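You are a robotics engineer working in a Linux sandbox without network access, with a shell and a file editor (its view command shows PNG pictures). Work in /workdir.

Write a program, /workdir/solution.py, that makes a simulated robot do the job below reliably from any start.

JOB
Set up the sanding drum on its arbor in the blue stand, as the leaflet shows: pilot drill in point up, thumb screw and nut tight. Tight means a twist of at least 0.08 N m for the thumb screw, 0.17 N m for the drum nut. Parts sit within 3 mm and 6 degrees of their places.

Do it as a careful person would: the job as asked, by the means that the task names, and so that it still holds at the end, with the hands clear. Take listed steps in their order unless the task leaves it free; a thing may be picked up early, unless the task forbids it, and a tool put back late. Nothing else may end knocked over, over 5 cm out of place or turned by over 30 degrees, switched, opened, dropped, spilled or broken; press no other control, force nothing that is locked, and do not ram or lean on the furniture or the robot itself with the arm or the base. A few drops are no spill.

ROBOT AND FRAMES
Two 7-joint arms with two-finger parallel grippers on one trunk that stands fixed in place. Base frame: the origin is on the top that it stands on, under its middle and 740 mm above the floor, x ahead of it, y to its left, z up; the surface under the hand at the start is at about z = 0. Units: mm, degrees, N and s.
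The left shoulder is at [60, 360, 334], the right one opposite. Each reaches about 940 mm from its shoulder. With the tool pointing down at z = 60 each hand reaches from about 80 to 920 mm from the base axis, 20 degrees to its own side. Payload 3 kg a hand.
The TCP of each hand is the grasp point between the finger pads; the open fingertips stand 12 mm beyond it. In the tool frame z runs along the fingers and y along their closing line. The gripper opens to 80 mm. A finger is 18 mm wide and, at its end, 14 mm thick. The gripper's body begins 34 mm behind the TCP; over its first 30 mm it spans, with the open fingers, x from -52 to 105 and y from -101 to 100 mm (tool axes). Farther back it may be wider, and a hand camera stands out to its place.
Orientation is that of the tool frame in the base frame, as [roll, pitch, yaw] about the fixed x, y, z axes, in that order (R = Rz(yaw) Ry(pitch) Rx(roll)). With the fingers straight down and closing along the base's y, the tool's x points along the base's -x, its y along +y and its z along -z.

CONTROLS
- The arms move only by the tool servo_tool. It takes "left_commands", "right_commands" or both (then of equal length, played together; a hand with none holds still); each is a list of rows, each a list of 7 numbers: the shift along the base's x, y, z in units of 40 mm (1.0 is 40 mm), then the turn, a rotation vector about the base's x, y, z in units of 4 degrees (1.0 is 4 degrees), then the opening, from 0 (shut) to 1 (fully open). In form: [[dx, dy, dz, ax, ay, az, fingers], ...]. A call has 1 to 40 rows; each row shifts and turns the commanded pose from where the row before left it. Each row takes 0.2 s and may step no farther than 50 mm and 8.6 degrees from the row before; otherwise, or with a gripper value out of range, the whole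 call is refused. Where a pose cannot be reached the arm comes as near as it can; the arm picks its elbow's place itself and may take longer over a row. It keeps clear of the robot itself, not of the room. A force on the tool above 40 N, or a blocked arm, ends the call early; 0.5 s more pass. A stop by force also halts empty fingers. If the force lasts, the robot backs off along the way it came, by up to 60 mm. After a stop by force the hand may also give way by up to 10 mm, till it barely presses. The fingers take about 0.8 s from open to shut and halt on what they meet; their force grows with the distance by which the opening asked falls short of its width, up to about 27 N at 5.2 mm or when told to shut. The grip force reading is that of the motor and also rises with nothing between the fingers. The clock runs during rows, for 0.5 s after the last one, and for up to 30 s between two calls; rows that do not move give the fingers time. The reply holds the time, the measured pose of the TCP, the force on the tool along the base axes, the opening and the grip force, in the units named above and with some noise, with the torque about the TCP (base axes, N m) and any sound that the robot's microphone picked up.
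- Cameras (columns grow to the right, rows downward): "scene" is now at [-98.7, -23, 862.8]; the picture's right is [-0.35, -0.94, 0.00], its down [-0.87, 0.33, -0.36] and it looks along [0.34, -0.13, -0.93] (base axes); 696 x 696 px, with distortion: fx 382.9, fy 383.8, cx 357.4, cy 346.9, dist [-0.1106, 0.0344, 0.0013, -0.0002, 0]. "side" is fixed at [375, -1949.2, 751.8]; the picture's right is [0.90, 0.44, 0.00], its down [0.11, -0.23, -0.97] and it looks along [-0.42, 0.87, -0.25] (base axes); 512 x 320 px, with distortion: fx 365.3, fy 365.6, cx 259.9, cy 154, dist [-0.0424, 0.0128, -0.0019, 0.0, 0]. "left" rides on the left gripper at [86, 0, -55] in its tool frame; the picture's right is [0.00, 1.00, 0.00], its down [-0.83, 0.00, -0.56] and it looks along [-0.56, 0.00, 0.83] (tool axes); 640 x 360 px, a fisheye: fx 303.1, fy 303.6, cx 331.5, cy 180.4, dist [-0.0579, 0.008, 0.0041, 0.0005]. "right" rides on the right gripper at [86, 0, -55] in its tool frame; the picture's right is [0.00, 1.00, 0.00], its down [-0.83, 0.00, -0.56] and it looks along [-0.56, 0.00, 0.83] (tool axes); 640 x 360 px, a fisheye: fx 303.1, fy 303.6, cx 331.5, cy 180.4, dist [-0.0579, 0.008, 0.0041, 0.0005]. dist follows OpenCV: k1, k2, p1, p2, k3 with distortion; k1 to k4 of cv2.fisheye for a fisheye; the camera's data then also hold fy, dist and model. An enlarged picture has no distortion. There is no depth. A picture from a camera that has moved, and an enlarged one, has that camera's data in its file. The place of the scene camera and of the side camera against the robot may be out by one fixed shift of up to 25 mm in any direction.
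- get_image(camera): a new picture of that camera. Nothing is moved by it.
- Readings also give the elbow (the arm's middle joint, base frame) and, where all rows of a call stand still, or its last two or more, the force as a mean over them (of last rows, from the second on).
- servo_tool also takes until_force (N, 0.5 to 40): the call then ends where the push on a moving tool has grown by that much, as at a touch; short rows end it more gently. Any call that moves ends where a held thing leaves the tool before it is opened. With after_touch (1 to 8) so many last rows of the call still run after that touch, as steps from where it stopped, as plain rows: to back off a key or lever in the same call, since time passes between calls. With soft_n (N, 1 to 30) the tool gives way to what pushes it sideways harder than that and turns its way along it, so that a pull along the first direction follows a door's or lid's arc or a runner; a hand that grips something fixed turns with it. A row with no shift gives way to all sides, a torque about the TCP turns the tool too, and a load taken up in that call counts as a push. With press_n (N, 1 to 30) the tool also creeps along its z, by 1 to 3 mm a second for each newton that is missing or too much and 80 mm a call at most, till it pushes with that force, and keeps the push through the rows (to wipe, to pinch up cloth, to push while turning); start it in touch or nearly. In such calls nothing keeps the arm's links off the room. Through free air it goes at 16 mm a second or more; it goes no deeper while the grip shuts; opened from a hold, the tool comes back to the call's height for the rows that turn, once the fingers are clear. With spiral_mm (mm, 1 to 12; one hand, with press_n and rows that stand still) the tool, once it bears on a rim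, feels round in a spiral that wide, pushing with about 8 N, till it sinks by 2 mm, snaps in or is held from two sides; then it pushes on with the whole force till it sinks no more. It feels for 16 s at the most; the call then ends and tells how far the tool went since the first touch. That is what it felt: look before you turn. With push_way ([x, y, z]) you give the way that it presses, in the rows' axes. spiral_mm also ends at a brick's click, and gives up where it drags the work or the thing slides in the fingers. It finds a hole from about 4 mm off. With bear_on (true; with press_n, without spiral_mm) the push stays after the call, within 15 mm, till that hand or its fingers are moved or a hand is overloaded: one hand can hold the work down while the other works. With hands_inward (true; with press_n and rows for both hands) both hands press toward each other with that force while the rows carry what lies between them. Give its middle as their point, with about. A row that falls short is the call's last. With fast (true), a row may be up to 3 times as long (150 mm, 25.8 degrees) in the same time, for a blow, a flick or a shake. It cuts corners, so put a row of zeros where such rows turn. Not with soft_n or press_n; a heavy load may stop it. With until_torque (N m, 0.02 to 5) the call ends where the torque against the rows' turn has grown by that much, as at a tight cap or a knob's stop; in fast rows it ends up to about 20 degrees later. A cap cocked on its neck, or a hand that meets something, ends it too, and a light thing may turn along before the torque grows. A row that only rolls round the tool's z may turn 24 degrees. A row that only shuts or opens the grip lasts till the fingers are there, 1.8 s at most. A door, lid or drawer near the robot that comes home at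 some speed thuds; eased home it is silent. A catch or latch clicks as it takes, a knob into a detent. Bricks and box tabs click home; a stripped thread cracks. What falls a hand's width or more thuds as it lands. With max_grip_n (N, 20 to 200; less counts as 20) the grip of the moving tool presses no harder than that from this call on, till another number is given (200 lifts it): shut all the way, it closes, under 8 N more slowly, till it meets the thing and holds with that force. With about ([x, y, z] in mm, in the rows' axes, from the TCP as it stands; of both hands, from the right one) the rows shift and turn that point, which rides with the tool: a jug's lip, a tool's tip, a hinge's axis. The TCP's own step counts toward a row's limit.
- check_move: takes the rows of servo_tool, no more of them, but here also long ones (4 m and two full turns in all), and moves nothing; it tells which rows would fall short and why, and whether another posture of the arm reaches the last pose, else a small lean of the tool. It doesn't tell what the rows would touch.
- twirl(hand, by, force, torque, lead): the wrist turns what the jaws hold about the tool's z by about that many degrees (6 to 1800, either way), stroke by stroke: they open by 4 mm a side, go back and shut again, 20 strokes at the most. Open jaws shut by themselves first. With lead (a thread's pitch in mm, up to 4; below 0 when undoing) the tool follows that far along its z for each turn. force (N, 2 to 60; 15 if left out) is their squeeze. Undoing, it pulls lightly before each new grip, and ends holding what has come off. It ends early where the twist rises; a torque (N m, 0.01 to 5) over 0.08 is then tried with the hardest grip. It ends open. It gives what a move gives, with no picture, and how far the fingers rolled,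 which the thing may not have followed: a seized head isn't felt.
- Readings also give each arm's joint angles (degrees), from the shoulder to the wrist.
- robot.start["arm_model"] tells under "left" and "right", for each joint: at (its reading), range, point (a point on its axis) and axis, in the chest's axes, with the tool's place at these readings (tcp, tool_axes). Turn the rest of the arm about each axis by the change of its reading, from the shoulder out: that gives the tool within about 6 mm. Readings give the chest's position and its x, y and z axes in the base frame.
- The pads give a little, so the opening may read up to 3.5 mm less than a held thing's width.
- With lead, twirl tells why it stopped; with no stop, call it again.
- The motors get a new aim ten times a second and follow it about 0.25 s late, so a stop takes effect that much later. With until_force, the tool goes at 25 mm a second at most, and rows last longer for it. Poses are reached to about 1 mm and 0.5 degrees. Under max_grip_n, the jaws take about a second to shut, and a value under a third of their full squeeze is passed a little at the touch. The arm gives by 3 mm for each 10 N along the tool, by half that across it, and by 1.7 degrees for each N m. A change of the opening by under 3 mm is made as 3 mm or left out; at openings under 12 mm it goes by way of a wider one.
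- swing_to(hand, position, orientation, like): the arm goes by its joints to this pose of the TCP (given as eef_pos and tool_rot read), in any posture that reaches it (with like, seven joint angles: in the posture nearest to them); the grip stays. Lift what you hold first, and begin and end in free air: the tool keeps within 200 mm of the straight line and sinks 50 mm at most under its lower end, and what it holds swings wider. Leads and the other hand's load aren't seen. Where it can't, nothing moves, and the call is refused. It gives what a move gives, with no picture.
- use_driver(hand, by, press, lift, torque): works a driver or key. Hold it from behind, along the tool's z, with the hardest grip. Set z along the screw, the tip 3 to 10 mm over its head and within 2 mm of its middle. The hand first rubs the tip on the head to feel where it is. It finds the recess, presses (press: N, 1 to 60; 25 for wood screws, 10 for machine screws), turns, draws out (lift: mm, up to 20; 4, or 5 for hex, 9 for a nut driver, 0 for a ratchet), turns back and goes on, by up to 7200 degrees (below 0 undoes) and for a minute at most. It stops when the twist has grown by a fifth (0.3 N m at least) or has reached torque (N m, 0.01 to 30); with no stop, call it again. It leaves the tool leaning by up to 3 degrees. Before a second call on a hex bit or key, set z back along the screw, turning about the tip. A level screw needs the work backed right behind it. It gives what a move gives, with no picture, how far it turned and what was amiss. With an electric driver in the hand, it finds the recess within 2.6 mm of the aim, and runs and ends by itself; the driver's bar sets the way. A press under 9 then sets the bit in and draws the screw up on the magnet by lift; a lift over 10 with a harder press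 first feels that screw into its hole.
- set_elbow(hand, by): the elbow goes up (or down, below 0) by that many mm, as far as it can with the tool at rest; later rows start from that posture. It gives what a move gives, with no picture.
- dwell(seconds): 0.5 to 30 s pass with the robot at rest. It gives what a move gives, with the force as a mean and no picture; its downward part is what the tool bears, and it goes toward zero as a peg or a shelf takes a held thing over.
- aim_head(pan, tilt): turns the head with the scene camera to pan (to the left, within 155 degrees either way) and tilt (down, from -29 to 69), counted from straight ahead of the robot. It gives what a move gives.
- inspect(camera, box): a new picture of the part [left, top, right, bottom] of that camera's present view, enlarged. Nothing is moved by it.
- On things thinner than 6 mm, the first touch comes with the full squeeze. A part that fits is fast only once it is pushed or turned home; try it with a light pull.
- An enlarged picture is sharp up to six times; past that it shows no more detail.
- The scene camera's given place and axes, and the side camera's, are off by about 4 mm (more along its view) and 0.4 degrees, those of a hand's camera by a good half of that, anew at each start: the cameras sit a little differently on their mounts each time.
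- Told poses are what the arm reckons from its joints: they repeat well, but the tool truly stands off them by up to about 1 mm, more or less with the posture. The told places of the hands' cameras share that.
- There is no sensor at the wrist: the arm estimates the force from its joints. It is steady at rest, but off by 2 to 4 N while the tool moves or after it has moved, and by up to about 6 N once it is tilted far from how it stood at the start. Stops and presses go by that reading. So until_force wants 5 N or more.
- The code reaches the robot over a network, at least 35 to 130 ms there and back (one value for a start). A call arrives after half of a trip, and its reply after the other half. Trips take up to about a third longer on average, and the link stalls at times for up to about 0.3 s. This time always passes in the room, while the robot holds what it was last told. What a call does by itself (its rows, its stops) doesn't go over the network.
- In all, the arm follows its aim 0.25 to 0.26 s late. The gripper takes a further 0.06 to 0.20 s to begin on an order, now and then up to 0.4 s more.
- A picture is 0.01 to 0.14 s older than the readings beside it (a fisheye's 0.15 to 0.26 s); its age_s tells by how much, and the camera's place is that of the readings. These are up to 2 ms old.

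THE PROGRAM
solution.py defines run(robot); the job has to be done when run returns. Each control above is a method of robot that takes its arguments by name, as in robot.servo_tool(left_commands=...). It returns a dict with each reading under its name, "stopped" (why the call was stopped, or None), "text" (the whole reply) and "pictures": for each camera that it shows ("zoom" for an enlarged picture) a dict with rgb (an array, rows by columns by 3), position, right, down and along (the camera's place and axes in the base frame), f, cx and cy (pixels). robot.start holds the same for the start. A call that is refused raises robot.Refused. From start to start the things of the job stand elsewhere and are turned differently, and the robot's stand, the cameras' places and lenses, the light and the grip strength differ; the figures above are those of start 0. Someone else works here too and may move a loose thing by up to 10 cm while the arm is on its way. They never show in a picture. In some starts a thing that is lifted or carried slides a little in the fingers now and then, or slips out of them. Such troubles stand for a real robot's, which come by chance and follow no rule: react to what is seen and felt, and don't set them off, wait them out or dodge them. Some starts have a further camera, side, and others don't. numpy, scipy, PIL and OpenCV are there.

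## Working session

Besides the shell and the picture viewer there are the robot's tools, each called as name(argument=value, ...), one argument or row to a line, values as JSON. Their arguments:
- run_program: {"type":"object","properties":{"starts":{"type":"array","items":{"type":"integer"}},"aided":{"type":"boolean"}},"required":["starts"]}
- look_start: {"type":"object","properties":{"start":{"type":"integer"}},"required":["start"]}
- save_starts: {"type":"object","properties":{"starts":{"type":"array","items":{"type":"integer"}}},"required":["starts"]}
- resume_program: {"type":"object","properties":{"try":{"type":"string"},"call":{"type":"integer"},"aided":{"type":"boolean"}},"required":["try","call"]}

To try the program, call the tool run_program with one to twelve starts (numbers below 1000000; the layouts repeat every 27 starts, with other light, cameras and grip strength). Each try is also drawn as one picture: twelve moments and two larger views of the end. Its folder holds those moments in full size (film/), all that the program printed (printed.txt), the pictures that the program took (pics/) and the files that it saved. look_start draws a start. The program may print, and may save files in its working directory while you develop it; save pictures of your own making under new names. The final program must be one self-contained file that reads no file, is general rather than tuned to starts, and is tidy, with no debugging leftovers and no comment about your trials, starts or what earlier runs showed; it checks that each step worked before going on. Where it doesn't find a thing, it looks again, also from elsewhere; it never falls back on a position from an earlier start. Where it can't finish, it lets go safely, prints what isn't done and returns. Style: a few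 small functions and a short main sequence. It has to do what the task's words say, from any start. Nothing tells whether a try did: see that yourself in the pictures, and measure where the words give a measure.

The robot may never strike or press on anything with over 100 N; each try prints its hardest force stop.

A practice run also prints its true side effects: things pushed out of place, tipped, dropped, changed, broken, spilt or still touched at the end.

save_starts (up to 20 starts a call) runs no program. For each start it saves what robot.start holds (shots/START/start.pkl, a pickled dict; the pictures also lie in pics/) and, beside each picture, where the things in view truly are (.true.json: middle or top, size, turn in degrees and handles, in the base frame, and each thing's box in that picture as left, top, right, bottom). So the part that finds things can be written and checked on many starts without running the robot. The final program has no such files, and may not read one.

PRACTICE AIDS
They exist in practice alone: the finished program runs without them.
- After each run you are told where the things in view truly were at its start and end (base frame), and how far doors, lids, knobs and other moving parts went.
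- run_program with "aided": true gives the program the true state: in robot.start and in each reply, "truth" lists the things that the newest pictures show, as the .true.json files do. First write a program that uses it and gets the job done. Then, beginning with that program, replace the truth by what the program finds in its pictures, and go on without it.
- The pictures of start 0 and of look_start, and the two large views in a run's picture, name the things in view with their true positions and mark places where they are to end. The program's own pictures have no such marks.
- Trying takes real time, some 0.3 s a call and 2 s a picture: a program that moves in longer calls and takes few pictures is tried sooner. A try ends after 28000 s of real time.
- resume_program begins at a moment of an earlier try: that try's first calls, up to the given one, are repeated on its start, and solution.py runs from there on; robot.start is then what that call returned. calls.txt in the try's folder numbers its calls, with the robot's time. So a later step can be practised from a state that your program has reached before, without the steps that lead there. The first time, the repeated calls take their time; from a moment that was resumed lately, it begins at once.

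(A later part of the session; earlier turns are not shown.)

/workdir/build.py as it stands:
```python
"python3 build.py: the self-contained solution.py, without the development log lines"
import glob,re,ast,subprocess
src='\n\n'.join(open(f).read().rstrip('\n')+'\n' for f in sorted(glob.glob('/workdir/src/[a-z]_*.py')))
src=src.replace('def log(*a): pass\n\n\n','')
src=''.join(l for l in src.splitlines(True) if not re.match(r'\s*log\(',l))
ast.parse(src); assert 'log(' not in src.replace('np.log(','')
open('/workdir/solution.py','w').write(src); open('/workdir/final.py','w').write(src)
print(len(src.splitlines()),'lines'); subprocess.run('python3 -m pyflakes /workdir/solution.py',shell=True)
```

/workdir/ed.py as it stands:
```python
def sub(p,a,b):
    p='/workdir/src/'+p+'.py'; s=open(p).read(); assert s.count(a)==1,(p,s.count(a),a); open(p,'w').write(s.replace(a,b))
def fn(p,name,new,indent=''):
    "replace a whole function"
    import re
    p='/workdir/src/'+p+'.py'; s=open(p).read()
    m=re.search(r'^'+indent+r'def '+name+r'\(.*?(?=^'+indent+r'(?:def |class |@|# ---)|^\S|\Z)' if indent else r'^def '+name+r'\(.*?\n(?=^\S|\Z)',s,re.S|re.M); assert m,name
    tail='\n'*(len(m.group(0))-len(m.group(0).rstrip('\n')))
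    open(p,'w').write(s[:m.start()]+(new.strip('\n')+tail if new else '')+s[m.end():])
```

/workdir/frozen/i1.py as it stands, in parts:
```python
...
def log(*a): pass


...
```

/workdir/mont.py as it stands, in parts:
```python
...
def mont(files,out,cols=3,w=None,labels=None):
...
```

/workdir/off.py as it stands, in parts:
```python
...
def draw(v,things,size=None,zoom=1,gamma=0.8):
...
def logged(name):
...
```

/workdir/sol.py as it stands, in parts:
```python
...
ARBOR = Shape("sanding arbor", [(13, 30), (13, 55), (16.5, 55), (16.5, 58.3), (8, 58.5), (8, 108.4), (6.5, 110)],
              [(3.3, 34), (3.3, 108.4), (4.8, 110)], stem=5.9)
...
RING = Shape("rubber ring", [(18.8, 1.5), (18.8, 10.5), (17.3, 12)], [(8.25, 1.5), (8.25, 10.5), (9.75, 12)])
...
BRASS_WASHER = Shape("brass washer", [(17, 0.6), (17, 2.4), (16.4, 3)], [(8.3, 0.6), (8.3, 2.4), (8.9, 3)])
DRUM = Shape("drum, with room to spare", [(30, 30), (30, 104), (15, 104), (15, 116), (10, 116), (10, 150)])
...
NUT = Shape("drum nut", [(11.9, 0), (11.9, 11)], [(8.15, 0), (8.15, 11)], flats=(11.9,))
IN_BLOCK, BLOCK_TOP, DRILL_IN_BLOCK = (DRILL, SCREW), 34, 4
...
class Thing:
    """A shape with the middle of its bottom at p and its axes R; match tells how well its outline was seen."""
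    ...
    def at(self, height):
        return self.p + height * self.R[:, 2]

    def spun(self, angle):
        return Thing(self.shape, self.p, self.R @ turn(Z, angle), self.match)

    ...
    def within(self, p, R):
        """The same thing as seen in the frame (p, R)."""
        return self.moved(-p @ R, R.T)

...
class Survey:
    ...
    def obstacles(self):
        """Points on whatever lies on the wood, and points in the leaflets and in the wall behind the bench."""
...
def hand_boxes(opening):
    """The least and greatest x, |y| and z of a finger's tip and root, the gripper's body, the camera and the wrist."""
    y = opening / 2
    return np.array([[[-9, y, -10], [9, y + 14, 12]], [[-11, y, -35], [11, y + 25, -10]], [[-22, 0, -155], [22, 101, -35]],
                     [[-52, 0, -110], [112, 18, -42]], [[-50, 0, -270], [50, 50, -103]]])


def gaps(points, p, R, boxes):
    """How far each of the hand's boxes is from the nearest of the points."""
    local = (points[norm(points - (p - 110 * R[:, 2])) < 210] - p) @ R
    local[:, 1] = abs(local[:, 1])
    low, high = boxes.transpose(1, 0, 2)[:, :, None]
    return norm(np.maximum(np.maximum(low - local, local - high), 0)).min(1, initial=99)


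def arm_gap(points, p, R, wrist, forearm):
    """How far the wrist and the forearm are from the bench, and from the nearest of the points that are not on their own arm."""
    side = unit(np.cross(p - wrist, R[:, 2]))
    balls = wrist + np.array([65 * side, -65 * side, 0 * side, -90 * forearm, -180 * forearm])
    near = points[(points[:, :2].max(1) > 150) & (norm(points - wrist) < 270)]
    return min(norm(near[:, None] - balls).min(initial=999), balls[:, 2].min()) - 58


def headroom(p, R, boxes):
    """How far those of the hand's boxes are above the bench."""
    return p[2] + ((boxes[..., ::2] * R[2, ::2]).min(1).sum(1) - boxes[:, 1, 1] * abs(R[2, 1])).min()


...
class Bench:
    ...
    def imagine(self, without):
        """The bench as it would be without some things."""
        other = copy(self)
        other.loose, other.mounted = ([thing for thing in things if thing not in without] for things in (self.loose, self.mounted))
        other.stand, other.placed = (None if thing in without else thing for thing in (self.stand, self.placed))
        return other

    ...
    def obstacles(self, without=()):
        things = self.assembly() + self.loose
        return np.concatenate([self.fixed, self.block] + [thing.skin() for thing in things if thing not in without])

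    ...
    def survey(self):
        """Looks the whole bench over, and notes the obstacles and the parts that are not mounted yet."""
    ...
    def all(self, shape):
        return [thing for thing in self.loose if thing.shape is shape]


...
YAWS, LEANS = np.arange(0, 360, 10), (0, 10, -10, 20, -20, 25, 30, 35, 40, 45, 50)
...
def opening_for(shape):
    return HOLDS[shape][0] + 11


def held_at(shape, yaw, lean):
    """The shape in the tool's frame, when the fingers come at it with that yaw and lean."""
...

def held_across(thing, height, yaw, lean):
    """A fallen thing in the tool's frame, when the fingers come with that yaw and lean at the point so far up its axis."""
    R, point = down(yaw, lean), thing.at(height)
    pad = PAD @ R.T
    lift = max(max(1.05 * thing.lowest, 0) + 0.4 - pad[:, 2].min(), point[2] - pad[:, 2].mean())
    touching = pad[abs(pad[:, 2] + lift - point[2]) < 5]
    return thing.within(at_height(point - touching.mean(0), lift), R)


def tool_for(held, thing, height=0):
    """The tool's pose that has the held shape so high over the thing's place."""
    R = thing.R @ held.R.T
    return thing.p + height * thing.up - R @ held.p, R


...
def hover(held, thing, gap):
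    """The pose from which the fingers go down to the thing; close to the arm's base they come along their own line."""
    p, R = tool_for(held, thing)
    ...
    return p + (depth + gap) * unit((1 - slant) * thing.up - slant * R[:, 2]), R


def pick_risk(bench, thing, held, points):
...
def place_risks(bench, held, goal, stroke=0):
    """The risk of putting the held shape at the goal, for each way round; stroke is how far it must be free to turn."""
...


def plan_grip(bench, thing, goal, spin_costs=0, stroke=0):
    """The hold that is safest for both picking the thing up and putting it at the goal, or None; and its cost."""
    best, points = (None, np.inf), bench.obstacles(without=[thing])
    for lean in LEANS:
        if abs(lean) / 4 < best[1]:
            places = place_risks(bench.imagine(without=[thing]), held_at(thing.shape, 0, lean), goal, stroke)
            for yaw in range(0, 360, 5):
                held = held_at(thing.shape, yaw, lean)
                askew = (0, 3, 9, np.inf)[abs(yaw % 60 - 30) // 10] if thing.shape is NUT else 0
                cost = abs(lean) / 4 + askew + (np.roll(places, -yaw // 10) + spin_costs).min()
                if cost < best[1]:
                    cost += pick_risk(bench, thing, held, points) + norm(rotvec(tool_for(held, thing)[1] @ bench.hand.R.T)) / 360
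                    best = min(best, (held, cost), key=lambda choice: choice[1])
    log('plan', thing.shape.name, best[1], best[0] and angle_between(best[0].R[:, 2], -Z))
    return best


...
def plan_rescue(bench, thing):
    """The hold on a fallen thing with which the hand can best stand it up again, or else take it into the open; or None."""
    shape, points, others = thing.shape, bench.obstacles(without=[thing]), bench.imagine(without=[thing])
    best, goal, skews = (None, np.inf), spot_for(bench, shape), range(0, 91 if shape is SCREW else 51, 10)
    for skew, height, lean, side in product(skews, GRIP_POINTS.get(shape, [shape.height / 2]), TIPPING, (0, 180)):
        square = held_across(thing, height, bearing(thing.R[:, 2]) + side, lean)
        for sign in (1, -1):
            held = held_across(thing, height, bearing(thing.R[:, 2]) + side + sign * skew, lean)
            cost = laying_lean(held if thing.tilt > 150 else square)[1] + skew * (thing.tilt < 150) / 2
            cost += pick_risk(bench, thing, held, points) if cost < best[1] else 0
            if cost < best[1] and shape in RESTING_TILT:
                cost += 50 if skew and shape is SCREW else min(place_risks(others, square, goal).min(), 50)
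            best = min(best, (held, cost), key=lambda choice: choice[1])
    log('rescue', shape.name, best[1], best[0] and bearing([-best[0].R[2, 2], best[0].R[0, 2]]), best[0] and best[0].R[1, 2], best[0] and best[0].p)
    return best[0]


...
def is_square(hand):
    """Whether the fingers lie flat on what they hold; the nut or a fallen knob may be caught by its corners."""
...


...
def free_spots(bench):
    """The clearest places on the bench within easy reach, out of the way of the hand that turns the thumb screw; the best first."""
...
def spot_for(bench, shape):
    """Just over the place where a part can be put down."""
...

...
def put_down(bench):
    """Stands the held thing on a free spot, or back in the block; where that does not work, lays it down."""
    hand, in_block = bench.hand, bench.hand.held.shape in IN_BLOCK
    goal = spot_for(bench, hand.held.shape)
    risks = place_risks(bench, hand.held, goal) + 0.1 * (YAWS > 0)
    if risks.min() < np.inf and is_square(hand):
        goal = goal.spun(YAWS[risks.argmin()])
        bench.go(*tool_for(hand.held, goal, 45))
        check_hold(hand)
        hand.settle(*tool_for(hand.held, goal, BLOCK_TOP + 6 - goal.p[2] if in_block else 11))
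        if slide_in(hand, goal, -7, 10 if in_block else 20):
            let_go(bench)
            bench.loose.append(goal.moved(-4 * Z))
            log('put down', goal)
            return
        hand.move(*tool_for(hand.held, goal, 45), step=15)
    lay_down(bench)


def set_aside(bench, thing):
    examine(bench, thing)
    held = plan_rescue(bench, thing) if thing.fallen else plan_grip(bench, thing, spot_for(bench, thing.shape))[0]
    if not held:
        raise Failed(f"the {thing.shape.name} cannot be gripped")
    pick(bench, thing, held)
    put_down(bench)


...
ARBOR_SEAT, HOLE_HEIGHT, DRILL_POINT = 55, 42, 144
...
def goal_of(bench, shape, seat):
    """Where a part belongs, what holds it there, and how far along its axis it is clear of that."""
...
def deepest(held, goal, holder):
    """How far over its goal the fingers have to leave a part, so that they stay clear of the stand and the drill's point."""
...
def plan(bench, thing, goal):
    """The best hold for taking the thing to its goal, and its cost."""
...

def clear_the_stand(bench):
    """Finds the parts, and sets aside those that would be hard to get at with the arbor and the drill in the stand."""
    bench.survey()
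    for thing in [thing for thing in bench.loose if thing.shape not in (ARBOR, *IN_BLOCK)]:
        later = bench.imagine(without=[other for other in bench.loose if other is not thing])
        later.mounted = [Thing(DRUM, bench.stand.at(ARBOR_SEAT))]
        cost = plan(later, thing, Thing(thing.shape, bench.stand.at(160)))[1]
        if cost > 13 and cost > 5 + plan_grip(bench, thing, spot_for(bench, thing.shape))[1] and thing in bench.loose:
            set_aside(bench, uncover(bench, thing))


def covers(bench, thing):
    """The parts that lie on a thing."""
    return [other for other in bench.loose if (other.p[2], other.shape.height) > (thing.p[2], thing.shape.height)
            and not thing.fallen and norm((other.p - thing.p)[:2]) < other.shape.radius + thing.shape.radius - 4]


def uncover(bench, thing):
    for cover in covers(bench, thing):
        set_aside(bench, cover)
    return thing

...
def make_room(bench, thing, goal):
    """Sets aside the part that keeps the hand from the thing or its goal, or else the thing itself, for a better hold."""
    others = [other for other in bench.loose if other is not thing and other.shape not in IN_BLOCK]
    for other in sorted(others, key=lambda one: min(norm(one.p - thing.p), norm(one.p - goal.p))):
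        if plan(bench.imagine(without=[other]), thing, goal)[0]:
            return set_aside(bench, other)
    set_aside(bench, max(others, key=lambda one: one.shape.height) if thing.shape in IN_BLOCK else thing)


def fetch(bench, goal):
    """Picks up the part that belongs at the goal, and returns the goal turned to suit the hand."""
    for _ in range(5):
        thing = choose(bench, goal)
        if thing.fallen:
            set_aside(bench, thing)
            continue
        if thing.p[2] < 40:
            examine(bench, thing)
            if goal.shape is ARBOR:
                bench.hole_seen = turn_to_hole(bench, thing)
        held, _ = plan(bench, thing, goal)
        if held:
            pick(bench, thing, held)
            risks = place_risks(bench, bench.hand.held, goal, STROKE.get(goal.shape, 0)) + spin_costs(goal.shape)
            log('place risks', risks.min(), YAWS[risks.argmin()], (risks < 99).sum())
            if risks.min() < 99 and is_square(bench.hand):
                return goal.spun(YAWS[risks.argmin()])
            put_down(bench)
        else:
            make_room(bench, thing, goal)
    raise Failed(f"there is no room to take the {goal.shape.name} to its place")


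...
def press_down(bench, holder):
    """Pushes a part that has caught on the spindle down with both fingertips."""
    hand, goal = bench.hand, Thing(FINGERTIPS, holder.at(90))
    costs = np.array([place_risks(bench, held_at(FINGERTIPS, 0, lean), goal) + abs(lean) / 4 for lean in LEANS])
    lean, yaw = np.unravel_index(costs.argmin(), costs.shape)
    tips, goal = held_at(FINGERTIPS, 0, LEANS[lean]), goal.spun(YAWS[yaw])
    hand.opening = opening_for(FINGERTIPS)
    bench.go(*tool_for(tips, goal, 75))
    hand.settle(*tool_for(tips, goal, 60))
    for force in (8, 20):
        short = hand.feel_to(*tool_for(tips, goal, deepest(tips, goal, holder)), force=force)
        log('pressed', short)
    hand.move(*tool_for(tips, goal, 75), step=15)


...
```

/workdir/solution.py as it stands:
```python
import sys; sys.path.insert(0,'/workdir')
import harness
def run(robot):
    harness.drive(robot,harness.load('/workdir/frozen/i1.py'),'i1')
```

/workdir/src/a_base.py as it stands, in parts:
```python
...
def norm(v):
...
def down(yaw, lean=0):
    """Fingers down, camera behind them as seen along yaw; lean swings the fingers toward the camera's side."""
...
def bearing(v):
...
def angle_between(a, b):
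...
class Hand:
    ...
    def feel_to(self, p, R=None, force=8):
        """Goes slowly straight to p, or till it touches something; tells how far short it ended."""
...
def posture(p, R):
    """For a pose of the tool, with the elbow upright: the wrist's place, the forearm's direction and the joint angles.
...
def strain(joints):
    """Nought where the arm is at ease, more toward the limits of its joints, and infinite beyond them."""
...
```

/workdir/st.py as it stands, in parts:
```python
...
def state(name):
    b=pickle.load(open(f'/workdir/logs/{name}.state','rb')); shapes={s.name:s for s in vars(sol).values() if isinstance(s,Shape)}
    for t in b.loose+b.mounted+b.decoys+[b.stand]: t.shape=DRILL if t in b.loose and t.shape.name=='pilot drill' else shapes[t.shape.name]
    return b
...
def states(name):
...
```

```bash
cd /workdir && sed -i 's/b.loose+b.mounted+b.decoys+\[b.stand\]: t.shape=DRILL/b.loose+b.mounted+b.decoys+[b.stand]*bool(b.stand): t.shape=DRILL/' st.py && cat > a.py <<'E'
from st import *
b=state(states('i1_x520')[-1]); b.tried=[]
t=b.all(BRASS_WASHER)[0]; b.loose=[x for x in b.loose if x.shape is not NUT]
P=b.obstacles([t]); o=opening_for(t.shape); B=hand_boxes(o); rows=[]
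for lean in (*range(-40,-20,5),*LEANS,55,60):
  for yaw in range(0,360,5):
    h=held_at(t.shape,yaw,lean); r=[]
    for p,R in (tool_for(h,t),hover(h,t,20),hover(h,t,42)):
        w,f,j=posture(p,R); r.append(np.r_[gaps(P,p,R,B)+[8,8,0,0,0],headroom(p,R,B[2:])+5,arm_gap(P,p,R,w,f)])
    r=np.min(r,0)
    if r[0]>8.4 and strain(j)<99: rows.append((r[1:].min(),lean,yaw,r.round(1),np.round(j),pick_risk(b,t,h,P)))
rows.sort(key=lambda r:-r[0])
for r in rows[:14]: print(*r)
for s in states('i1_x395'):
    b=state(s)
    if len(b.mounted)==6:
        t=b.all(RING)[0]; b.tried=[]; h,c=plan_grip(b,t,goal_of(b,RING,85.5)[0]); p,R=tool_for(h,t); print(t.p,c,angle_between(h.R[:,2],-Z),bearing(R[:,1]))
E
python3 a.py
```

```text
5.613849038695612 35 105 [ 8.6 13.  21.5  5.6 22.3 21.4 56.7] [ 65.  19.   0. 139. -36.  67.  -9.] inf
2.063720676967108 35 65 [  8.6  22.5   2.1   5.4  54.8  28.8 100.8] [ 57.  19.   0. 136. -15.  65.  10.] inf
2.0637206769670917 -35 245 [  8.6  22.5   2.1   5.4  54.8  11.5 100.8] [  57.   19.    0.  136.  -15.   65. -170.] inf
0.6317805413481778 30 105 [ 8.6 14.3 17.   0.6 32.6 24.7 53.8] [ 63.  17.   0. 143. -36.  62. -10.] inf
0.23825516430974147 -30 240 [ 9.4 18.4  1.6  0.2 61.2 23.9 99.7] [  56.   17.    0.  140.  -14.   59. -168.] inf
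0.23825516430974147 30 60 [ 9.4 18.4  1.6  0.2 61.2 33.3 99.7] [ 56.  17.   0. 140. -14.  59.  12.] inf
0.0 -40 230 [  8.6  19.1   0.    7.6  63.3   8.8 100.1] [  54.   21.    0.  132.   -6.   67. -165.] inf
0.0 -40 235 [10.3 21.   0.   8.6 64.2  6.5 95.4] [  55.   21.    0.  132.   -9.   68. -167.] inf
0.0 -40 240 [ 9.8 22.9  0.   9.5 61.3  4.1 91.3] [  56.   22.    0.  132.  -12.   69. -169.] inf
0.0 -40 245 [ 8.8 24.8  0.  10.3 52.9  1.7 87.8] [  58.   22.    0.  131.  -14.   70. -171.] inf
0.0 -35 230 [  8.5  16.8   0.    3.   63.9  18.8 109.5] [  54.   18.    0.  136.   -8.   63. -164.] inf
0.0 -35 235 [ 10.3  18.7   0.    3.9  64.9  16.5 106. ] [  55.   19.    0.  136.  -10.   63. -166.] inf
0.0 -35 240 [  9.7  20.6   0.    4.7  62.5  14.  103.1] [  56.   19.    0.  136.  -13.   64. -168.] inf
0.0 -30 75 [ 8.5  8.   0.   0.  25.3  3.3 14.7] [ 35.  15.   0. 156.  89.   9.  77.] inf
[ 287.04 -266.42    0.  ] 15.07001364047576 45.00000000000001 40.02206526409435
```

```bash
cd /workdir && cat > /tmp/e.py <<'E'
import sys; sys.path.insert(0,'/workdir')
from ed import *
sub('e_handling','''def held_across(''','''def held_level(thing, yaw, lean):
    """A thing that lies aslant in the tool's frame, when the fingers stay level and reach down to its lower side."""
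    drop = thing.shape.radius * abs(thing.R[:, 2] @ down(yaw)[:, 1])
    return thing.within(*tool_for(held_at(thing.shape, yaw, lean), Thing(thing.shape, thing.p - drop * Z)))


def held_across(''')
sub('e_handling','''            for yaw in range(0, 360, 5):
                held = held_at(thing.shape, yaw, lean)
''','''            for yaw, level in product(range(0, 360, 5), {False, 5 < thing.tilt < 45 and thing.shape.height < 15}):
                held = held_level(thing, yaw, lean) if level else held_at(thing.shape, yaw, lean)
''')
sub('e_handling','cost = abs(lean) / 4 + askew + (','cost = abs(lean) / 4 + askew + 10 * level + (')
sub('f_steps','if risks.min() < 99 and is_square(bench.hand):','if risks.min() < 99 and is_square(bench.hand) and abs(bench.hand.held.R[1, 2]) < 0.08:')
E
python3 /tmp/e.py; cat > a.py <<'E'
from st import *
def show(b,t,g):
    h,c=plan_grip(b,t,g)
    if h is None: print('  none'); return
    p,R=tool_for(h,t); print('  cost %.1f lean %.0f closing %.0f skew %.2f'%(c,angle_between(R[:,2],-Z),bearing(R[:,1]),h.R[1,2]),p,gaps(b.obstacles([t]),p,R,hand_boxes(opening_for(t.shape)))); b.tried.append(R)
for s in states('i1_x520')[1:]:
  b=state(s); b.tried=[]
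  t=b.all(BRASS_WASHER)[0]; print(t.p,t.tilt)
  for k in range(3): show(b,t,spot_for(b,t.shape))
for name in ('h1_x480','h1_14'):
    V,T=logged(name); b=state(states(name)[1]); b.tried=[]
    t=[t for k,n,ts in T if k=='examined' for t in ts if t.shape is BRASS_WASHER][0]
    b.loose=[x for x in b.loose if x.shape is not BRASS_WASHER]+[t]; print(name,t.p-b.stand.p,t.tilt)
    for k in range(2): show(b,t,spot_for(b,t.shape))
E
python3 a.py
```

```text
[322.59 -48.56  13.08] 14.704664299388801
  cost 21.1 lean 46 closing -164 skew 0.00 [318.39 -47.21  27.86] [ 0.99  3.53 23.19  8.93  9.  ]
  cost 27.1 lean 46 closing -164 skew 0.00 [318.39 -47.21  27.86] [ 0.99  3.53 23.19  8.93  9.  ]
  cost 30.3 lean 40 closing 160 skew 0.24 [323.01 -47.43  24.33] [ 3.01 16.24 14.72 11.54 52.33]
[322.73 -48.32  13.14] 15.00305673549749
  cost 30.3 lean 40 closing 160 skew 0.25 [323.14 -47.18  24.27] [ 3.15 16.34 14.84 11.67 52.22]
  cost 36.3 lean 40 closing 160 skew 0.25 [323.14 -47.18  24.27] [ 3.15 16.34 14.84 11.67 52.22]
  cost 42.3 lean 40 closing 160 skew 0.25 [323.14 -47.18  24.27] [ 3.15 16.34 14.84 11.67 52.22]
[322.54 -48.51  13.43] 14.73122227582168
  none
  none
  none
h1_x480 [-4.6  44.24 10.8 ] 10.665799515030002
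  none
  none
h1_14 [ 35.22 -61.47   4.63] 16.529867881830178
  cost 7.0 lean 7 closing 175 skew 0.00 [ 340.34 -152.32   17.39] [ 3.61 22.08 28.95 12.37 42.32]
  cost 8.5 lean 36 closing 9 skew 0.00 [ 340.1  -149.02   19.39] [ 7.94 29.67 20.46 19.13 64.64]
```

```bash
cd /workdir && grep -n "" logs/h1_x480.txt | sed -n 17,45p | cut -c1-200; grep -l "T(t1[01] " logs/*_4*.txt 2>/dev/null | head -3; cat > a.py <<'E'
from st import *
name='h1_x480'
V,T=logged(name); b=state(states(name)[1]); b.tried=[]
n,t=[(n,t) for k,n,ts in T if k=='examined' for t in ts if t.shape is BRASS_WASHER][0]
b.loose=[x for x in b.loose if x.shape is not BRASS_WASHER]+[t]; print(n,t.R[:,2])
P=b.obstacles([t]); o=opening_for(t.shape); B=hand_boxes(o); rows=[]
for lean in LEANS:
  for yaw in range(0,360,5):
   for lev in (0,1):
    h=held_level(t,yaw,lean) if lev else held_at(t.shape,yaw,lean); r=[]
    for p,R in (hover(h,t,20),hover(h,t,42),tool_for(h,t)):
        w,f,j=posture(p,R); r.append(np.r_[gaps(P,p,R,B)+[8,8,0,0,0],headroom(p,R,B[2:])+5,arm_gap(P,p,R,w,f)])
    r=np.min(r,0)
    if strain(j)<99: rows.append((r[1:].min(),lev,lean,round(bearing(R[:,1])),r.round(1),np.round(j),pick_risk(b,t,h,P)))
rows.sort(key=lambda r:-r[0])
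for r in rows[:6]: print(*r)
print()
for r in [r for r in rows if r[4][0]>8.2][:6]: print(*r)
mont([draw(V[k],[t]) for k in range(n-1,n+3)],'v/a.png',4,400)
E
python3 a.py
```

```text
17:104s c49 v21 examined <nut [385.  -79.2   0. ] t0.7 m0.52 err[-0.  -0.3 -0.5] T(t0 y100)>
18:104s c49 v21 plan drum nut 13.95 10.00
19:117s c54 v22 last look <nut [384.2 -78.7   0. ] t0.0 m0.52 err[-0.8  0.3 -0.5] T(t0 y100)> 1.01 [-0.7  0.6  0. ]
20:124s c59 v22 short -0.32 F [-0.5  1.1  2.7] M [-0.01 -0.04 -0.09]
21:126s c60 v22 gripped 23.50 [ 2.75  0.   15.76]
22:126s c61 v23 in hand <nut [384.4 -79.3   0. ] t0.0 m0.52 err[-0.6 -0.3 -0.5] T(t2 y116)> change 0.75 [-0.86  0.33  0.03] 1.72 0.55 0.58 w 23.50 TRUE[1.4 0.5 9.9]
23:137s c66 v24 in hand <nut [ 396.3 -367.6   48.9] t0.0 m0.52 err[ 0.3 -0.6 -0.6] T(t2 y-129)> change 0.37 [-0.42 -0.29  0.35] 0.08 0.41 0.42 w 23.50 TRUE[1.1 0.4 9.9]
24:145s c71 v24 stopped stopped in row 8 (right hand): the force on the tool changed by as much as  [ 396.3 -367.8   16.1] F [-0.6  0.2  1.7] M [ 0.03 -0.03 -0.11]
25:145s c71 v24 slid 3.10 F [-0.6  0.2  1.7] M [ 0.03 -0.03 -0.11]
26:148s c73 v24 put down <nut [ 396. -368.    4.] t0.0 m0.00 err[0.  0.  3.5] T(t0 y-129)>
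27:148s c73 v24 plan sanding sleeve 0.65 0.00
28:148s c73 v24 plan wide washer 2.70 10.00
29:148s c73 v24 plan rubber ring 3.00 10.00
30:148s c73 v24 plan rubber ring 10.00 35.00
31:148s c73 v24 plan rubber ring 17.37 45.00
32:148s c73 v24 plan rubber ring 10.57 20.00
33:183s c79 v26 examined <ring [ 226.5 -194.     0.3] t0.3 m0.35 err[0.5 0.  0.3] T(t0 y-153)>
34:183s c79 v26 plan rubber ring 10.72 20.00
35:191s c82 v27 last look <ring [ 226.2 -194.1    0. ] t0.0 m0.33 err[ 0.2 -0.1 -0. ] T(t0 y-153)> 0.96 [-0.26 -0.    0.  ]
36:198s c87 v27 short 0.22 F [ 0.2 -0.9 -0.7] M [-0.07  0.27 -0.03]
37:200s c88 v27 gripped 34.30 [-4.28  0.   16.21]
38:200s c89 v28 in hand <ring [ 226.3 -194.1    0. ] t0.0 m0.33 err[ 0.3 -0.1  0. ] T(t0 y-153)> change 0.19 [-0.33 -0.14  0.17] 0.21 0.28 0.29 w 34.30 TRUE[-2.   0.3 10.6]
39:208s c94 v29 in hand <ring [ 444.1 -367.8   48.4] t0.4 m0.33 err[0.1 0.2 0.4] T(t0 y-154)> change 0.32 [-0.39  0.03  0.61] 0.46 0.41 0.41 w 34.20 TRUE[-2.2 -0.1 11. ]
40:216s c99 v29 stopped stopped in row 8 (right hand): the force on the tool changed by as much as  [ 445.  -367.7   16.8] F [-0.2 -2.1  0.9] M [ 0.03  0.05 -0.22]
41:216s c99 v29 slid 3.09 F [-0.2 -2.1  0.9] M [ 0.03  0.05 -0.22]
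42:219s c101 v29 put down <ring [ 444. -368.    4.] t0.0 m0.00 err[0. 1. 4.] T(t0 y-153)>
43:219s c101 v29 plan brass washer inf None
44:219s c101 v29 plan brass washer 18.73 20.00
45:245s c109 v31 examined <washer [300.6 -40.9  10.8] t10.7 m0.77 err[-0.2  0.2 -0.7] T(t11 y-76)>
logs/c1_4.txt
logs/c3_4.txt
31 [0.18 0.04 0.98]
18.912349242259722 0 40 169 [ 8.  20.2 24.4 18.9 34.  21.5 64.4] [ 57.  35.   0. 121.  -9.  80. -21.] inf
18.124124844553364 0 40 164 [ 8.  19.1 18.1 18.6 39.6 20.7 65.7] [ 56.  35.   0. 120.  -7.  81. -18.] inf
17.391146783854786 0 40 174 [ 8.  21.3 29.9 17.4 23.7 22.4 64.5] [ 58.  34.   0. 122. -11.  79. -24.] inf
15.920151640116558 0 45 174 [ 8.  20.4 15.9 17.3 20.6 16.5 51.9] [ 59.  37.   0. 118. -13.  83. -23.] inf
13.48168155729594 0 40 159 [ 8.  17.4 13.5 18.2 43.1 19.9 68.3] [ 55.  36.   0. 119.  -4.  82. -16.] inf
13.05180395769207 0 40 -130 [  8.   16.4  15.8  13.1  18.8  32.6 115.7] [ 64.  24.   0. 143. -37.  58. -52.] inf

10.78936751331316 0 40 -135 [  8.5  19.5  19.2  13.1  10.8  31.2 117.7] [ 64.  25.   0. 140. -34.  61. -50.] inf
10.443822628250604 0 35 -160 [ 8.3 29.  27.6 10.4 31.1 28.8 95. ] [ 61.  27.   0. 133. -20.  67. -39.] inf
9.805310705612197 0 40 -140 [ 10.5  22.5  22.3   9.8  11.7  29.8 111.9] [ 64.  26.   0. 138. -32.  63. -47.] 6.8013397892523795
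9.719274399766173 0 35 -155 [  9.6  28.3  25.6   9.7  31.4  29.7 101.2] [ 61.  27.   0. 135. -23.  65. -42.] 10.126490899866038
9.29744342900922 0 35 -135 [  8.4  17.3  14.5   9.3  23.6  34.3 113.9] [ 62.  23.   0. 142. -31.  57. -53.] inf
9.196401051497702 0 35 -150 [ 10.8  25.8  23.2   9.2  30.6  30.7 108.1] [ 61.  26.   0. 137. -25.  63. -45.] 9.90466360860058
```

View /workdir/v/a.png

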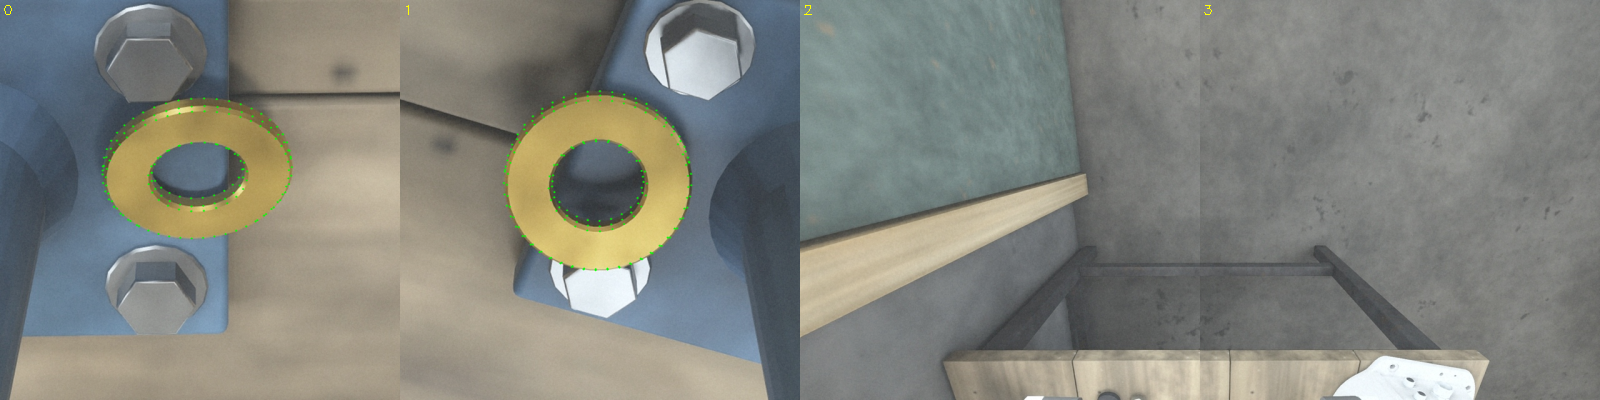

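```bash
cd /workdir && sed -n 45,52p logs/h1_x480.txt | cut -c1-170; grep -n "brass\|<washer \[30" logs/h1_x480.txt | sed -n 4,16p | cut -c1-170; cat > a.py <<'E'
from st import *
name='h1_x480'
V,T=logged(name); b=state(states(name)[1]); b.tried=[]
n,t=[(n,t) for k,n,ts in T if k=='examined' for t in ts if t.shape is BRASS_WASHER][0]
b.loose=[x for x in b.loose if x.shape is not BRASS_WASHER]+[t]
print([(x.shape.name,x.p.round()) for x in b.loose])
for s in free_spots(b):
  g=Thing(t.shape,s+4*Z); print(s,[round(place_risks(b,held_at(t.shape,0,l),g).min(),1) for l in LEANS])
E
python3 a.py | sed 's/np.float64//g'
```

```text
245s c109 v31 examined <washer [300.6 -40.9  10.8] t10.7 m0.77 err[-0.2  0.2 -0.7] T(t11 y-76)>
245s c109 v31 plan brass washer inf None
245s c109 v31 PRINT Trying again: the brass washer cannot be gripped
254s c111 v31 STEP clear_the_stand
271s c131 v43 found <washer [324.8  99.4  -0.1] t0.7 m0.97 err[ 0.8  0.4 -0.6] T(t0 y89)>
271s c131 v43 found <screw [255.1  60.   22. ] t0.5 m0.90 err[0.1 0.1 0. ] T(t0 y90)>
271s c131 v43 found <nut [ 397.6 -366.2    0.4] t5.8 m0.85 err[ 1.1  1.6 -0.2] T(t0 y-129)>
271s c131 v43 found <sleeve [ 376.4 -211.6   -0.1] t0.4 m0.81 err[ 0.3  0.3 -0.1] T(t0 y-102)>
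45:245s c109 v31 examined <washer [300.6 -40.9  10.8] t10.7 m0.77 err[-0.2  0.2 -0.7] T(t11 y-76)>
46:245s c109 v31 plan brass washer inf None
47:245s c109 v31 PRINT Trying again: the brass washer cannot be gripped
55:271s c131 v43 found <washer [301.1 -40.8   8.3] t14.3 m0.71 err[ 0.1  0.6 -3.2] T(t11 y-76)>
65:307s c135 v45 plan brass washer inf None
66:307s c135 v45 plan brass washer 14.02 20.00
67:344s c141 v47 examined <washer [300.8 -41.   11. ] t10.8 m0.66 err[ 0.   0.1 -0.5] T(t11 y-76)>
68:344s c141 v47 plan brass washer 20.34 35.00
69:359s c146 v48 last look <washer [301.3 -41.3  11. ] t10.8 m0.76 err[ 0.5 -0.3 -0.6] T(t11 y-76)> 1.15 [ 0.5  -0.39 -0.08]
72:368s c154 v49 in hand <washer [301.  -41.2  11. ] t10.8 m0.76 err[ 0.2 -0.1 -0.5] T(t11 y-76)> change 0.32 [ 0.33 -0.15  0.01] 0.04 0.69 0.69 w 32.30 TRUE[-7.9  0.2 11
212:1002s c477 v115 confirm <washer [305.2 -85.3 113.8] t0.4 m0.59 err[ 0.2 -0.3 -0.7] T(t0 y95)> [ 0.2  -0.31  0.34]
263:1263s c637 v147 STEP mount brass washer 97.50
264:1263s c637 v147 PRINT Trying again: no brass washer was found
[('sanding sleeve', array([ 376., -212.,    0.])), ('wide washer', array([326.,  98.,   0.])), ('thumb screw', array([256.,  59.,  22.])), ('rubber ring', array([ 371., -306.,    0.])), ('rubber ring', array([ 115., -177.,    0.])), ('sanding arbor', array([160., 139.,   0.])), ('pilot drill', array([255., 109.,   4.])), ('drum nut', array([ 396., -368.,    0.])), ('rubber ring', array([ 444., -368.,    0.])), ('brass washer', array([301., -41.,  11.]))]
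[156.  40.   0.] [(0.1), (3.0), (4.2), (6.3), (inf), (inf), (inf), (inf), (inf), (inf), (inf)]
[ 384. -416.    0.] [(1.7), (2.5), (3.0), (1.9), (inf), (0.3), (1.9), (3.1), (4.1), (5.3), (inf)]
[ 504. -380.    0.] [(inf), (inf), (inf), (inf), (inf), (inf), (inf), (inf), (inf), (inf), (inf)]
[ 576. -368.    0.] [(inf), (inf), (inf), (inf), (inf), (inf), (inf), (inf), (inf), (inf), (inf)]
[ 408. -332.    0.] [(inf), (inf), (inf), (inf), (inf), (inf), (5.3), (5.0), (4.6), (inf), (inf)]
```

```bash
cd /workdir && cat > /tmp/e.py <<'E'
import sys; sys.path.insert(0,'/workdir')
from ed import *
sub('e_handling','''def plan_grip(bench, thing, goal, spin_costs=0, stroke=0):
    """The hold that is safest for both picking the thing up and putting it at the goal, or None; and its cost."""
    best, points = (None, np.inf), bench.obstacles(without=[thing])
''','''def plan_grip(bench, thing, goal=None, spin_costs=0, stroke=0):
    """The hold that is safest for both picking the thing up and putting it at the goal, if any, or None; and its cost."""
    best, points, others = (None, np.inf), bench.obstacles(without=[thing]), bench.imagine(without=[thing])
''')
sub('e_handling','''            places = place_risks(bench.imagine(without=[thing]), held_at(thing.shape, 0, lean), goal, stroke)
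''','''            places = place_risks(others, held_at(thing.shape, 0, lean), goal, stroke) if goal else np.zeros(len(YAWS))
''')
fn('e_handling','spot_for','''
def spots_for(bench, shape):
    """Just over the places where a part can be put down."""
    return [Thing(shape, 4 * Z + spot) for spot in ([bench.homes[shape]] if shape in IN_BLOCK else free_spots(bench))]
''')
sub('e_handling','''    best, goal, skews = (None, np.inf), spot_for(bench, shape), range''','''    best, goal, skews = (None, np.inf), spots_for(bench, shape)[0], range''')
sub('e_handling','''    goal = spot_for(bench, hand.held.shape)
    risks = place_risks(bench, hand.held, goal) + 0.1 * (YAWS > 0)
    if risks.min() < np.inf and is_square(hand):
        goal = goal.spun(YAWS[risks.argmin()])
''','''    spots = spots_for(bench, hand.held.shape)
    risks = np.array([place_risks(bench, hand.held, spot) + 0.1 * (YAWS > 0) + rank / 2 for rank, spot in enumerate(spots)])
    if risks.min() < np.inf and is_square(hand):
        rank, yaw = np.unravel_index(risks.argmin(), risks.shape)
        goal = spots[rank].spun(YAWS[yaw])
''')
sub('e_handling','plan_grip(bench, thing, spot_for(bench, thing.shape))[0]','plan_grip(bench, thing)[0]')
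fn('f_steps','clear_the_stand','''
def clear_the_stand(bench):
    """Finds the parts, and sets aside those that would be hard to get at with the arbor and the drill in the stand."""
    bench.survey()
    for thing in [thing for thing in bench.loose if thing.shape not in (ARBOR, *IN_BLOCK)]:
        now, later = (bench.imagine(without=[other for other in bench.loose if other is not thing]) for _ in range(2))
        later.mounted = [Thing(DRUM, bench.stand.at(ARBOR_SEAT))]
        cost = plan(later, thing, Thing(thing.shape, bench.stand.at(160)))[1]
        if cost > 13 and cost > 5 + plan_grip(now, thing)[1] and thing in bench.loose:
            uncover(bench, thing)
            for other in neighbours(bench, thing)[:3]:
                if not plan_grip(bench, thing)[0]:
                    set_aside(bench, other)
            set_aside(bench, thing)


def neighbours(bench, thing, *others):
    """The parts that could be moved out of the way of these things, the nearest first."""
    parts = [part for part in bench.loose if part is not thing and part.shape not in IN_BLOCK]
    return sorted(parts, key=lambda part: min(norm(part.p - one.p) for one in (thing, *others)))
''')
sub('f_steps','''    others = [other for other in bench.loose if other is not thing and other.shape not in IN_BLOCK]
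    for other in sorted(others, key=lambda one: min(norm(one.p - thing.p), norm(one.p - goal.p))):
''','''    others = neighbours(bench, thing, goal)
    for other in others:
''')
E
python3 /tmp/e.py; grep -n "spot_for" src/*.py; cat > a.py <<'E'
from st import *
def show(b,t):
    t0=time.time(); h,c=plan_grip(b,t)
    if h is None: print('  none'); return
    p,R=tool_for(h,t); o=b.imagine([t]); print('  cost %.1f lean %.0f closing %.0f skew %.2f'%(c,angle_between(R[:,2],-Z),bearing(R[:,1]),h.R[1,2]),gaps(b.obstacles([t]),p,R,hand_boxes(opening_for(t.shape))),[round(float(place_risks(o,h,s).min()),1) for s in spots_for(o,t.shape)],round(time.time()-t0)); b.tried.append(R)
for name in ('i1_x520','h1_x480'):
  V,T=logged(name); b=state(states(name)[1])
  for t in [t for k,n,ts in T if k in('examined','found') for t in ts if t.shape is BRASS_WASHER and norm((t.p-b.stand.p)[:2])<60]:
    b.tried=[]; b.loose=[x for x in b.loose if x.shape not in (BRASS_WASHER,NUT)]+[t]; print(name,t.p-b.stand.p,round(t.tilt,1),end=''); show(b,t)
E
python3 a.py
```

```text
i1_x520 [17.98 37.54 13.55] 16.9  cost 29.7 lean 40 closing 160 skew 0.26 [ 3.04 16.93 13.8  12.47 52.68] [inf, inf, inf, inf] 6
i1_x520 [17.52 36.3  13.08] 14.7  cost 20.4 lean 46 closing -164 skew 0.00 [ 0.99  3.53 23.19  8.93  9.  ] [0.6, 0.6, 0.6, inf] 6
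i1_x520 [18.12 37.76 12.41] 16.4  cost 30.1 lean 40 closing 160 skew 0.26 [ 1.96 16.37 12.96 11.83 52.05] [inf, inf, inf, inf] 6
i1_x520 [17.66 36.55 13.14] 15.0  cost 29.7 lean 40 closing 160 skew 0.25 [ 3.15 16.34 14.48 11.67 52.37] [inf, inf, inf, inf] 6
i1_x520 [18.3  37.32 14.55] 15.1  cost 20.4 lean 45 closing -165 skew 0.00 [ 1.01  4.34 24.62  9.71 12.99] [0.6, 0.6, 0.6, inf] 6
i1_x520 [17.47 36.36 13.43] 14.7  cost 29.6 lean 40 closing 160 skew 0.25 [ 3.24 16.43 14.87 11.79 52.5 ] [inf, inf, inf, inf] 6
i1_x520 [18.17 37.53 13.89] 14.9  cost 29.4 lean 40 closing 160 skew 0.23 [ 3.86 17.66 14.32 13.15 53.42] [inf, inf, inf, inf] 7
i1_x520 [17.49 36.45 13.06] 14.9  cost 29.7 lean 40 closing 160 skew 0.25 [ 3.   16.18 14.54 11.55 52.23] [inf, inf, inf, inf] 6
h1_x480 [-3.34 44.28 13.74] 15.4  cost 11.7 lean 31 closing -134 skew 0.00 [ 2.06 10.24 11.5  17.2  26.34] [0.3, inf, inf, inf] 6
h1_x480 [-4.6  44.24 10.8 ] 10.7  cost 16.3 lean 32 closing -140 skew 0.00 [ 2.37 14.58 17.63  8.95 26.07] [2.0, inf, inf, inf] 7
h1_x480 [-4.02 44.35  8.33] 14.3  cost 13.8 lean 31 closing -131 skew 0.00 [ 2.61 10.66 13.28 12.7  18.61] [0.0, 6.3, inf, inf] 5
h1_x480 [-4.4  44.17 11.04] 10.8  cost 16.2 lean 31 closing -140 skew 0.00 [ 2.71 14.33 17.27  9.01 26.76] [2.0, inf, inf, inf] 6
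```

```bash
cd /workdir && cat > lint.py <<'E'
import ast,collections,sys
src=open('/workdir/solution.py').read(); t=ast.parse(src)
loads=collections.Counter(n.id for n in ast.walk(t) if isinstance(n,ast.Name) and isinstance(n.ctx,ast.Load))
attrs=collections.Counter(n.attr for n in ast.walk(t) if isinstance(n,ast.Attribute) and isinstance(n.ctx,ast.Load))
for n in t.body:
    if isinstance(n,(ast.Import,ast.ImportFrom)): names=[a.asname or a.name for a in n.names]
    elif isinstance(n,(ast.FunctionDef,ast.ClassDef)): names=[n.name]
    elif isinstance(n,ast.Assign): names=[x.id for y in n.targets for x in ast.walk(y) if isinstance(x,ast.Name)]
    else: names=[]
    for k in names:
        if not loads[k] and k!='run': print('unused',k)
    if isinstance(n,ast.ClassDef):
        for m in n.body:
            if isinstance(m,ast.FunctionDef) and not attrs[m.name] and m.name!='__init__': print('unused method',m.name)
for f in ast.walk(t):
    if isinstance(f,ast.FunctionDef):
        L={n.id for n in ast.walk(f) if isinstance(n,ast.Name) and isinstance(n.ctx,ast.Load)}
        for n in ast.walk(f):
            k=n.id if isinstance(n,ast.Name) and isinstance(n.ctx,ast.Store) else n.arg if isinstance(n,ast.arg) else None
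            if k and k not in L and k not in('_','self'): print('unused local',f.name,k,n.lineno)
for n in ast.walk(t):
    if isinstance(n,ast.Attribute) and isinstance(n.ctx,ast.Store) and not attrs[n.attr]: print('unused attr',n.attr)
import builtins
defined=set(dir(builtins))|{n.id for n in ast.walk(t) if isinstance(n,ast.Name) and isinstance(n.ctx,ast.Store)}|{n.arg for n in ast.walk(t) if isinstance(n,ast.arg)}|{n.name for n in ast.walk(t) if isinstance(n,(ast.FunctionDef,ast.ClassDef,ast.ExceptHandler))}|{a.asname or a.name for n in ast.walk(t) if isinstance(n,(ast.Import,ast.ImportFrom)) for a in n.names}
print('undefined',set(loads)-defined,'longest',max(map(len,src.splitlines())))
E
cat > /tmp/e.py <<'E'
import sys; sys.path.insert(0,'/workdir')
from ed import *
sub('f_steps','''        short = hand.feel_to(*tool_for(tips, goal, deepest(tips, goal, holder)), force=force)
        log('pressed', short)
''','''        hand.feel_to(*tool_for(tips, goal, deepest(tips, goal, holder)), force=force)
        log('pressed', hand.p)
''')
E
python3 /tmp/e.py; python3 build.py 2>&1 | grep -v pyflakes; python3 lint.py
```

```text
1631 lines
undefined set() longest 140
```

```bash
cd /workdir && cp -r src src_j1 && cp solution.py frozen/j1_final.py
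sed -n '/^def clear_the_stand/,/^def covers/p' solution.py | head -30
```

```text
def clear_the_stand(bench):
    """Finds the parts, and sets aside those that would be hard to get at with the arbor and the drill in the stand."""
    bench.survey()
    for thing in [thing for thing in bench.loose if thing.shape not in (ARBOR, *IN_BLOCK)]:
        now, later = (bench.imagine(without=[other for other in bench.loose if other is not thing]) for _ in range(2))
        later.mounted = [Thing(DRUM, bench.stand.at(ARBOR_SEAT))]
        cost = plan(later, thing, Thing(thing.shape, bench.stand.at(160)))[1]
        if cost > 13 and cost > 5 + plan_grip(now, thing)[1] and thing in bench.loose:
            uncover(bench, thing)
            for other in neighbours(bench, thing)[:3]:
                if not plan_grip(bench, thing)[0]:
                    set_aside(bench, other)
            set_aside(bench, thing)


def neighbours(bench, thing, *others):
    """The parts that could be moved out of the way of these things, the nearest first."""
    parts = [part for part in bench.loose if part is not thing and part.shape not in IN_BLOCK]
    return sorted(parts, key=lambda part: min(norm(part.p - one.p) for one in (thing, *others)))


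def covers(bench, thing):
```

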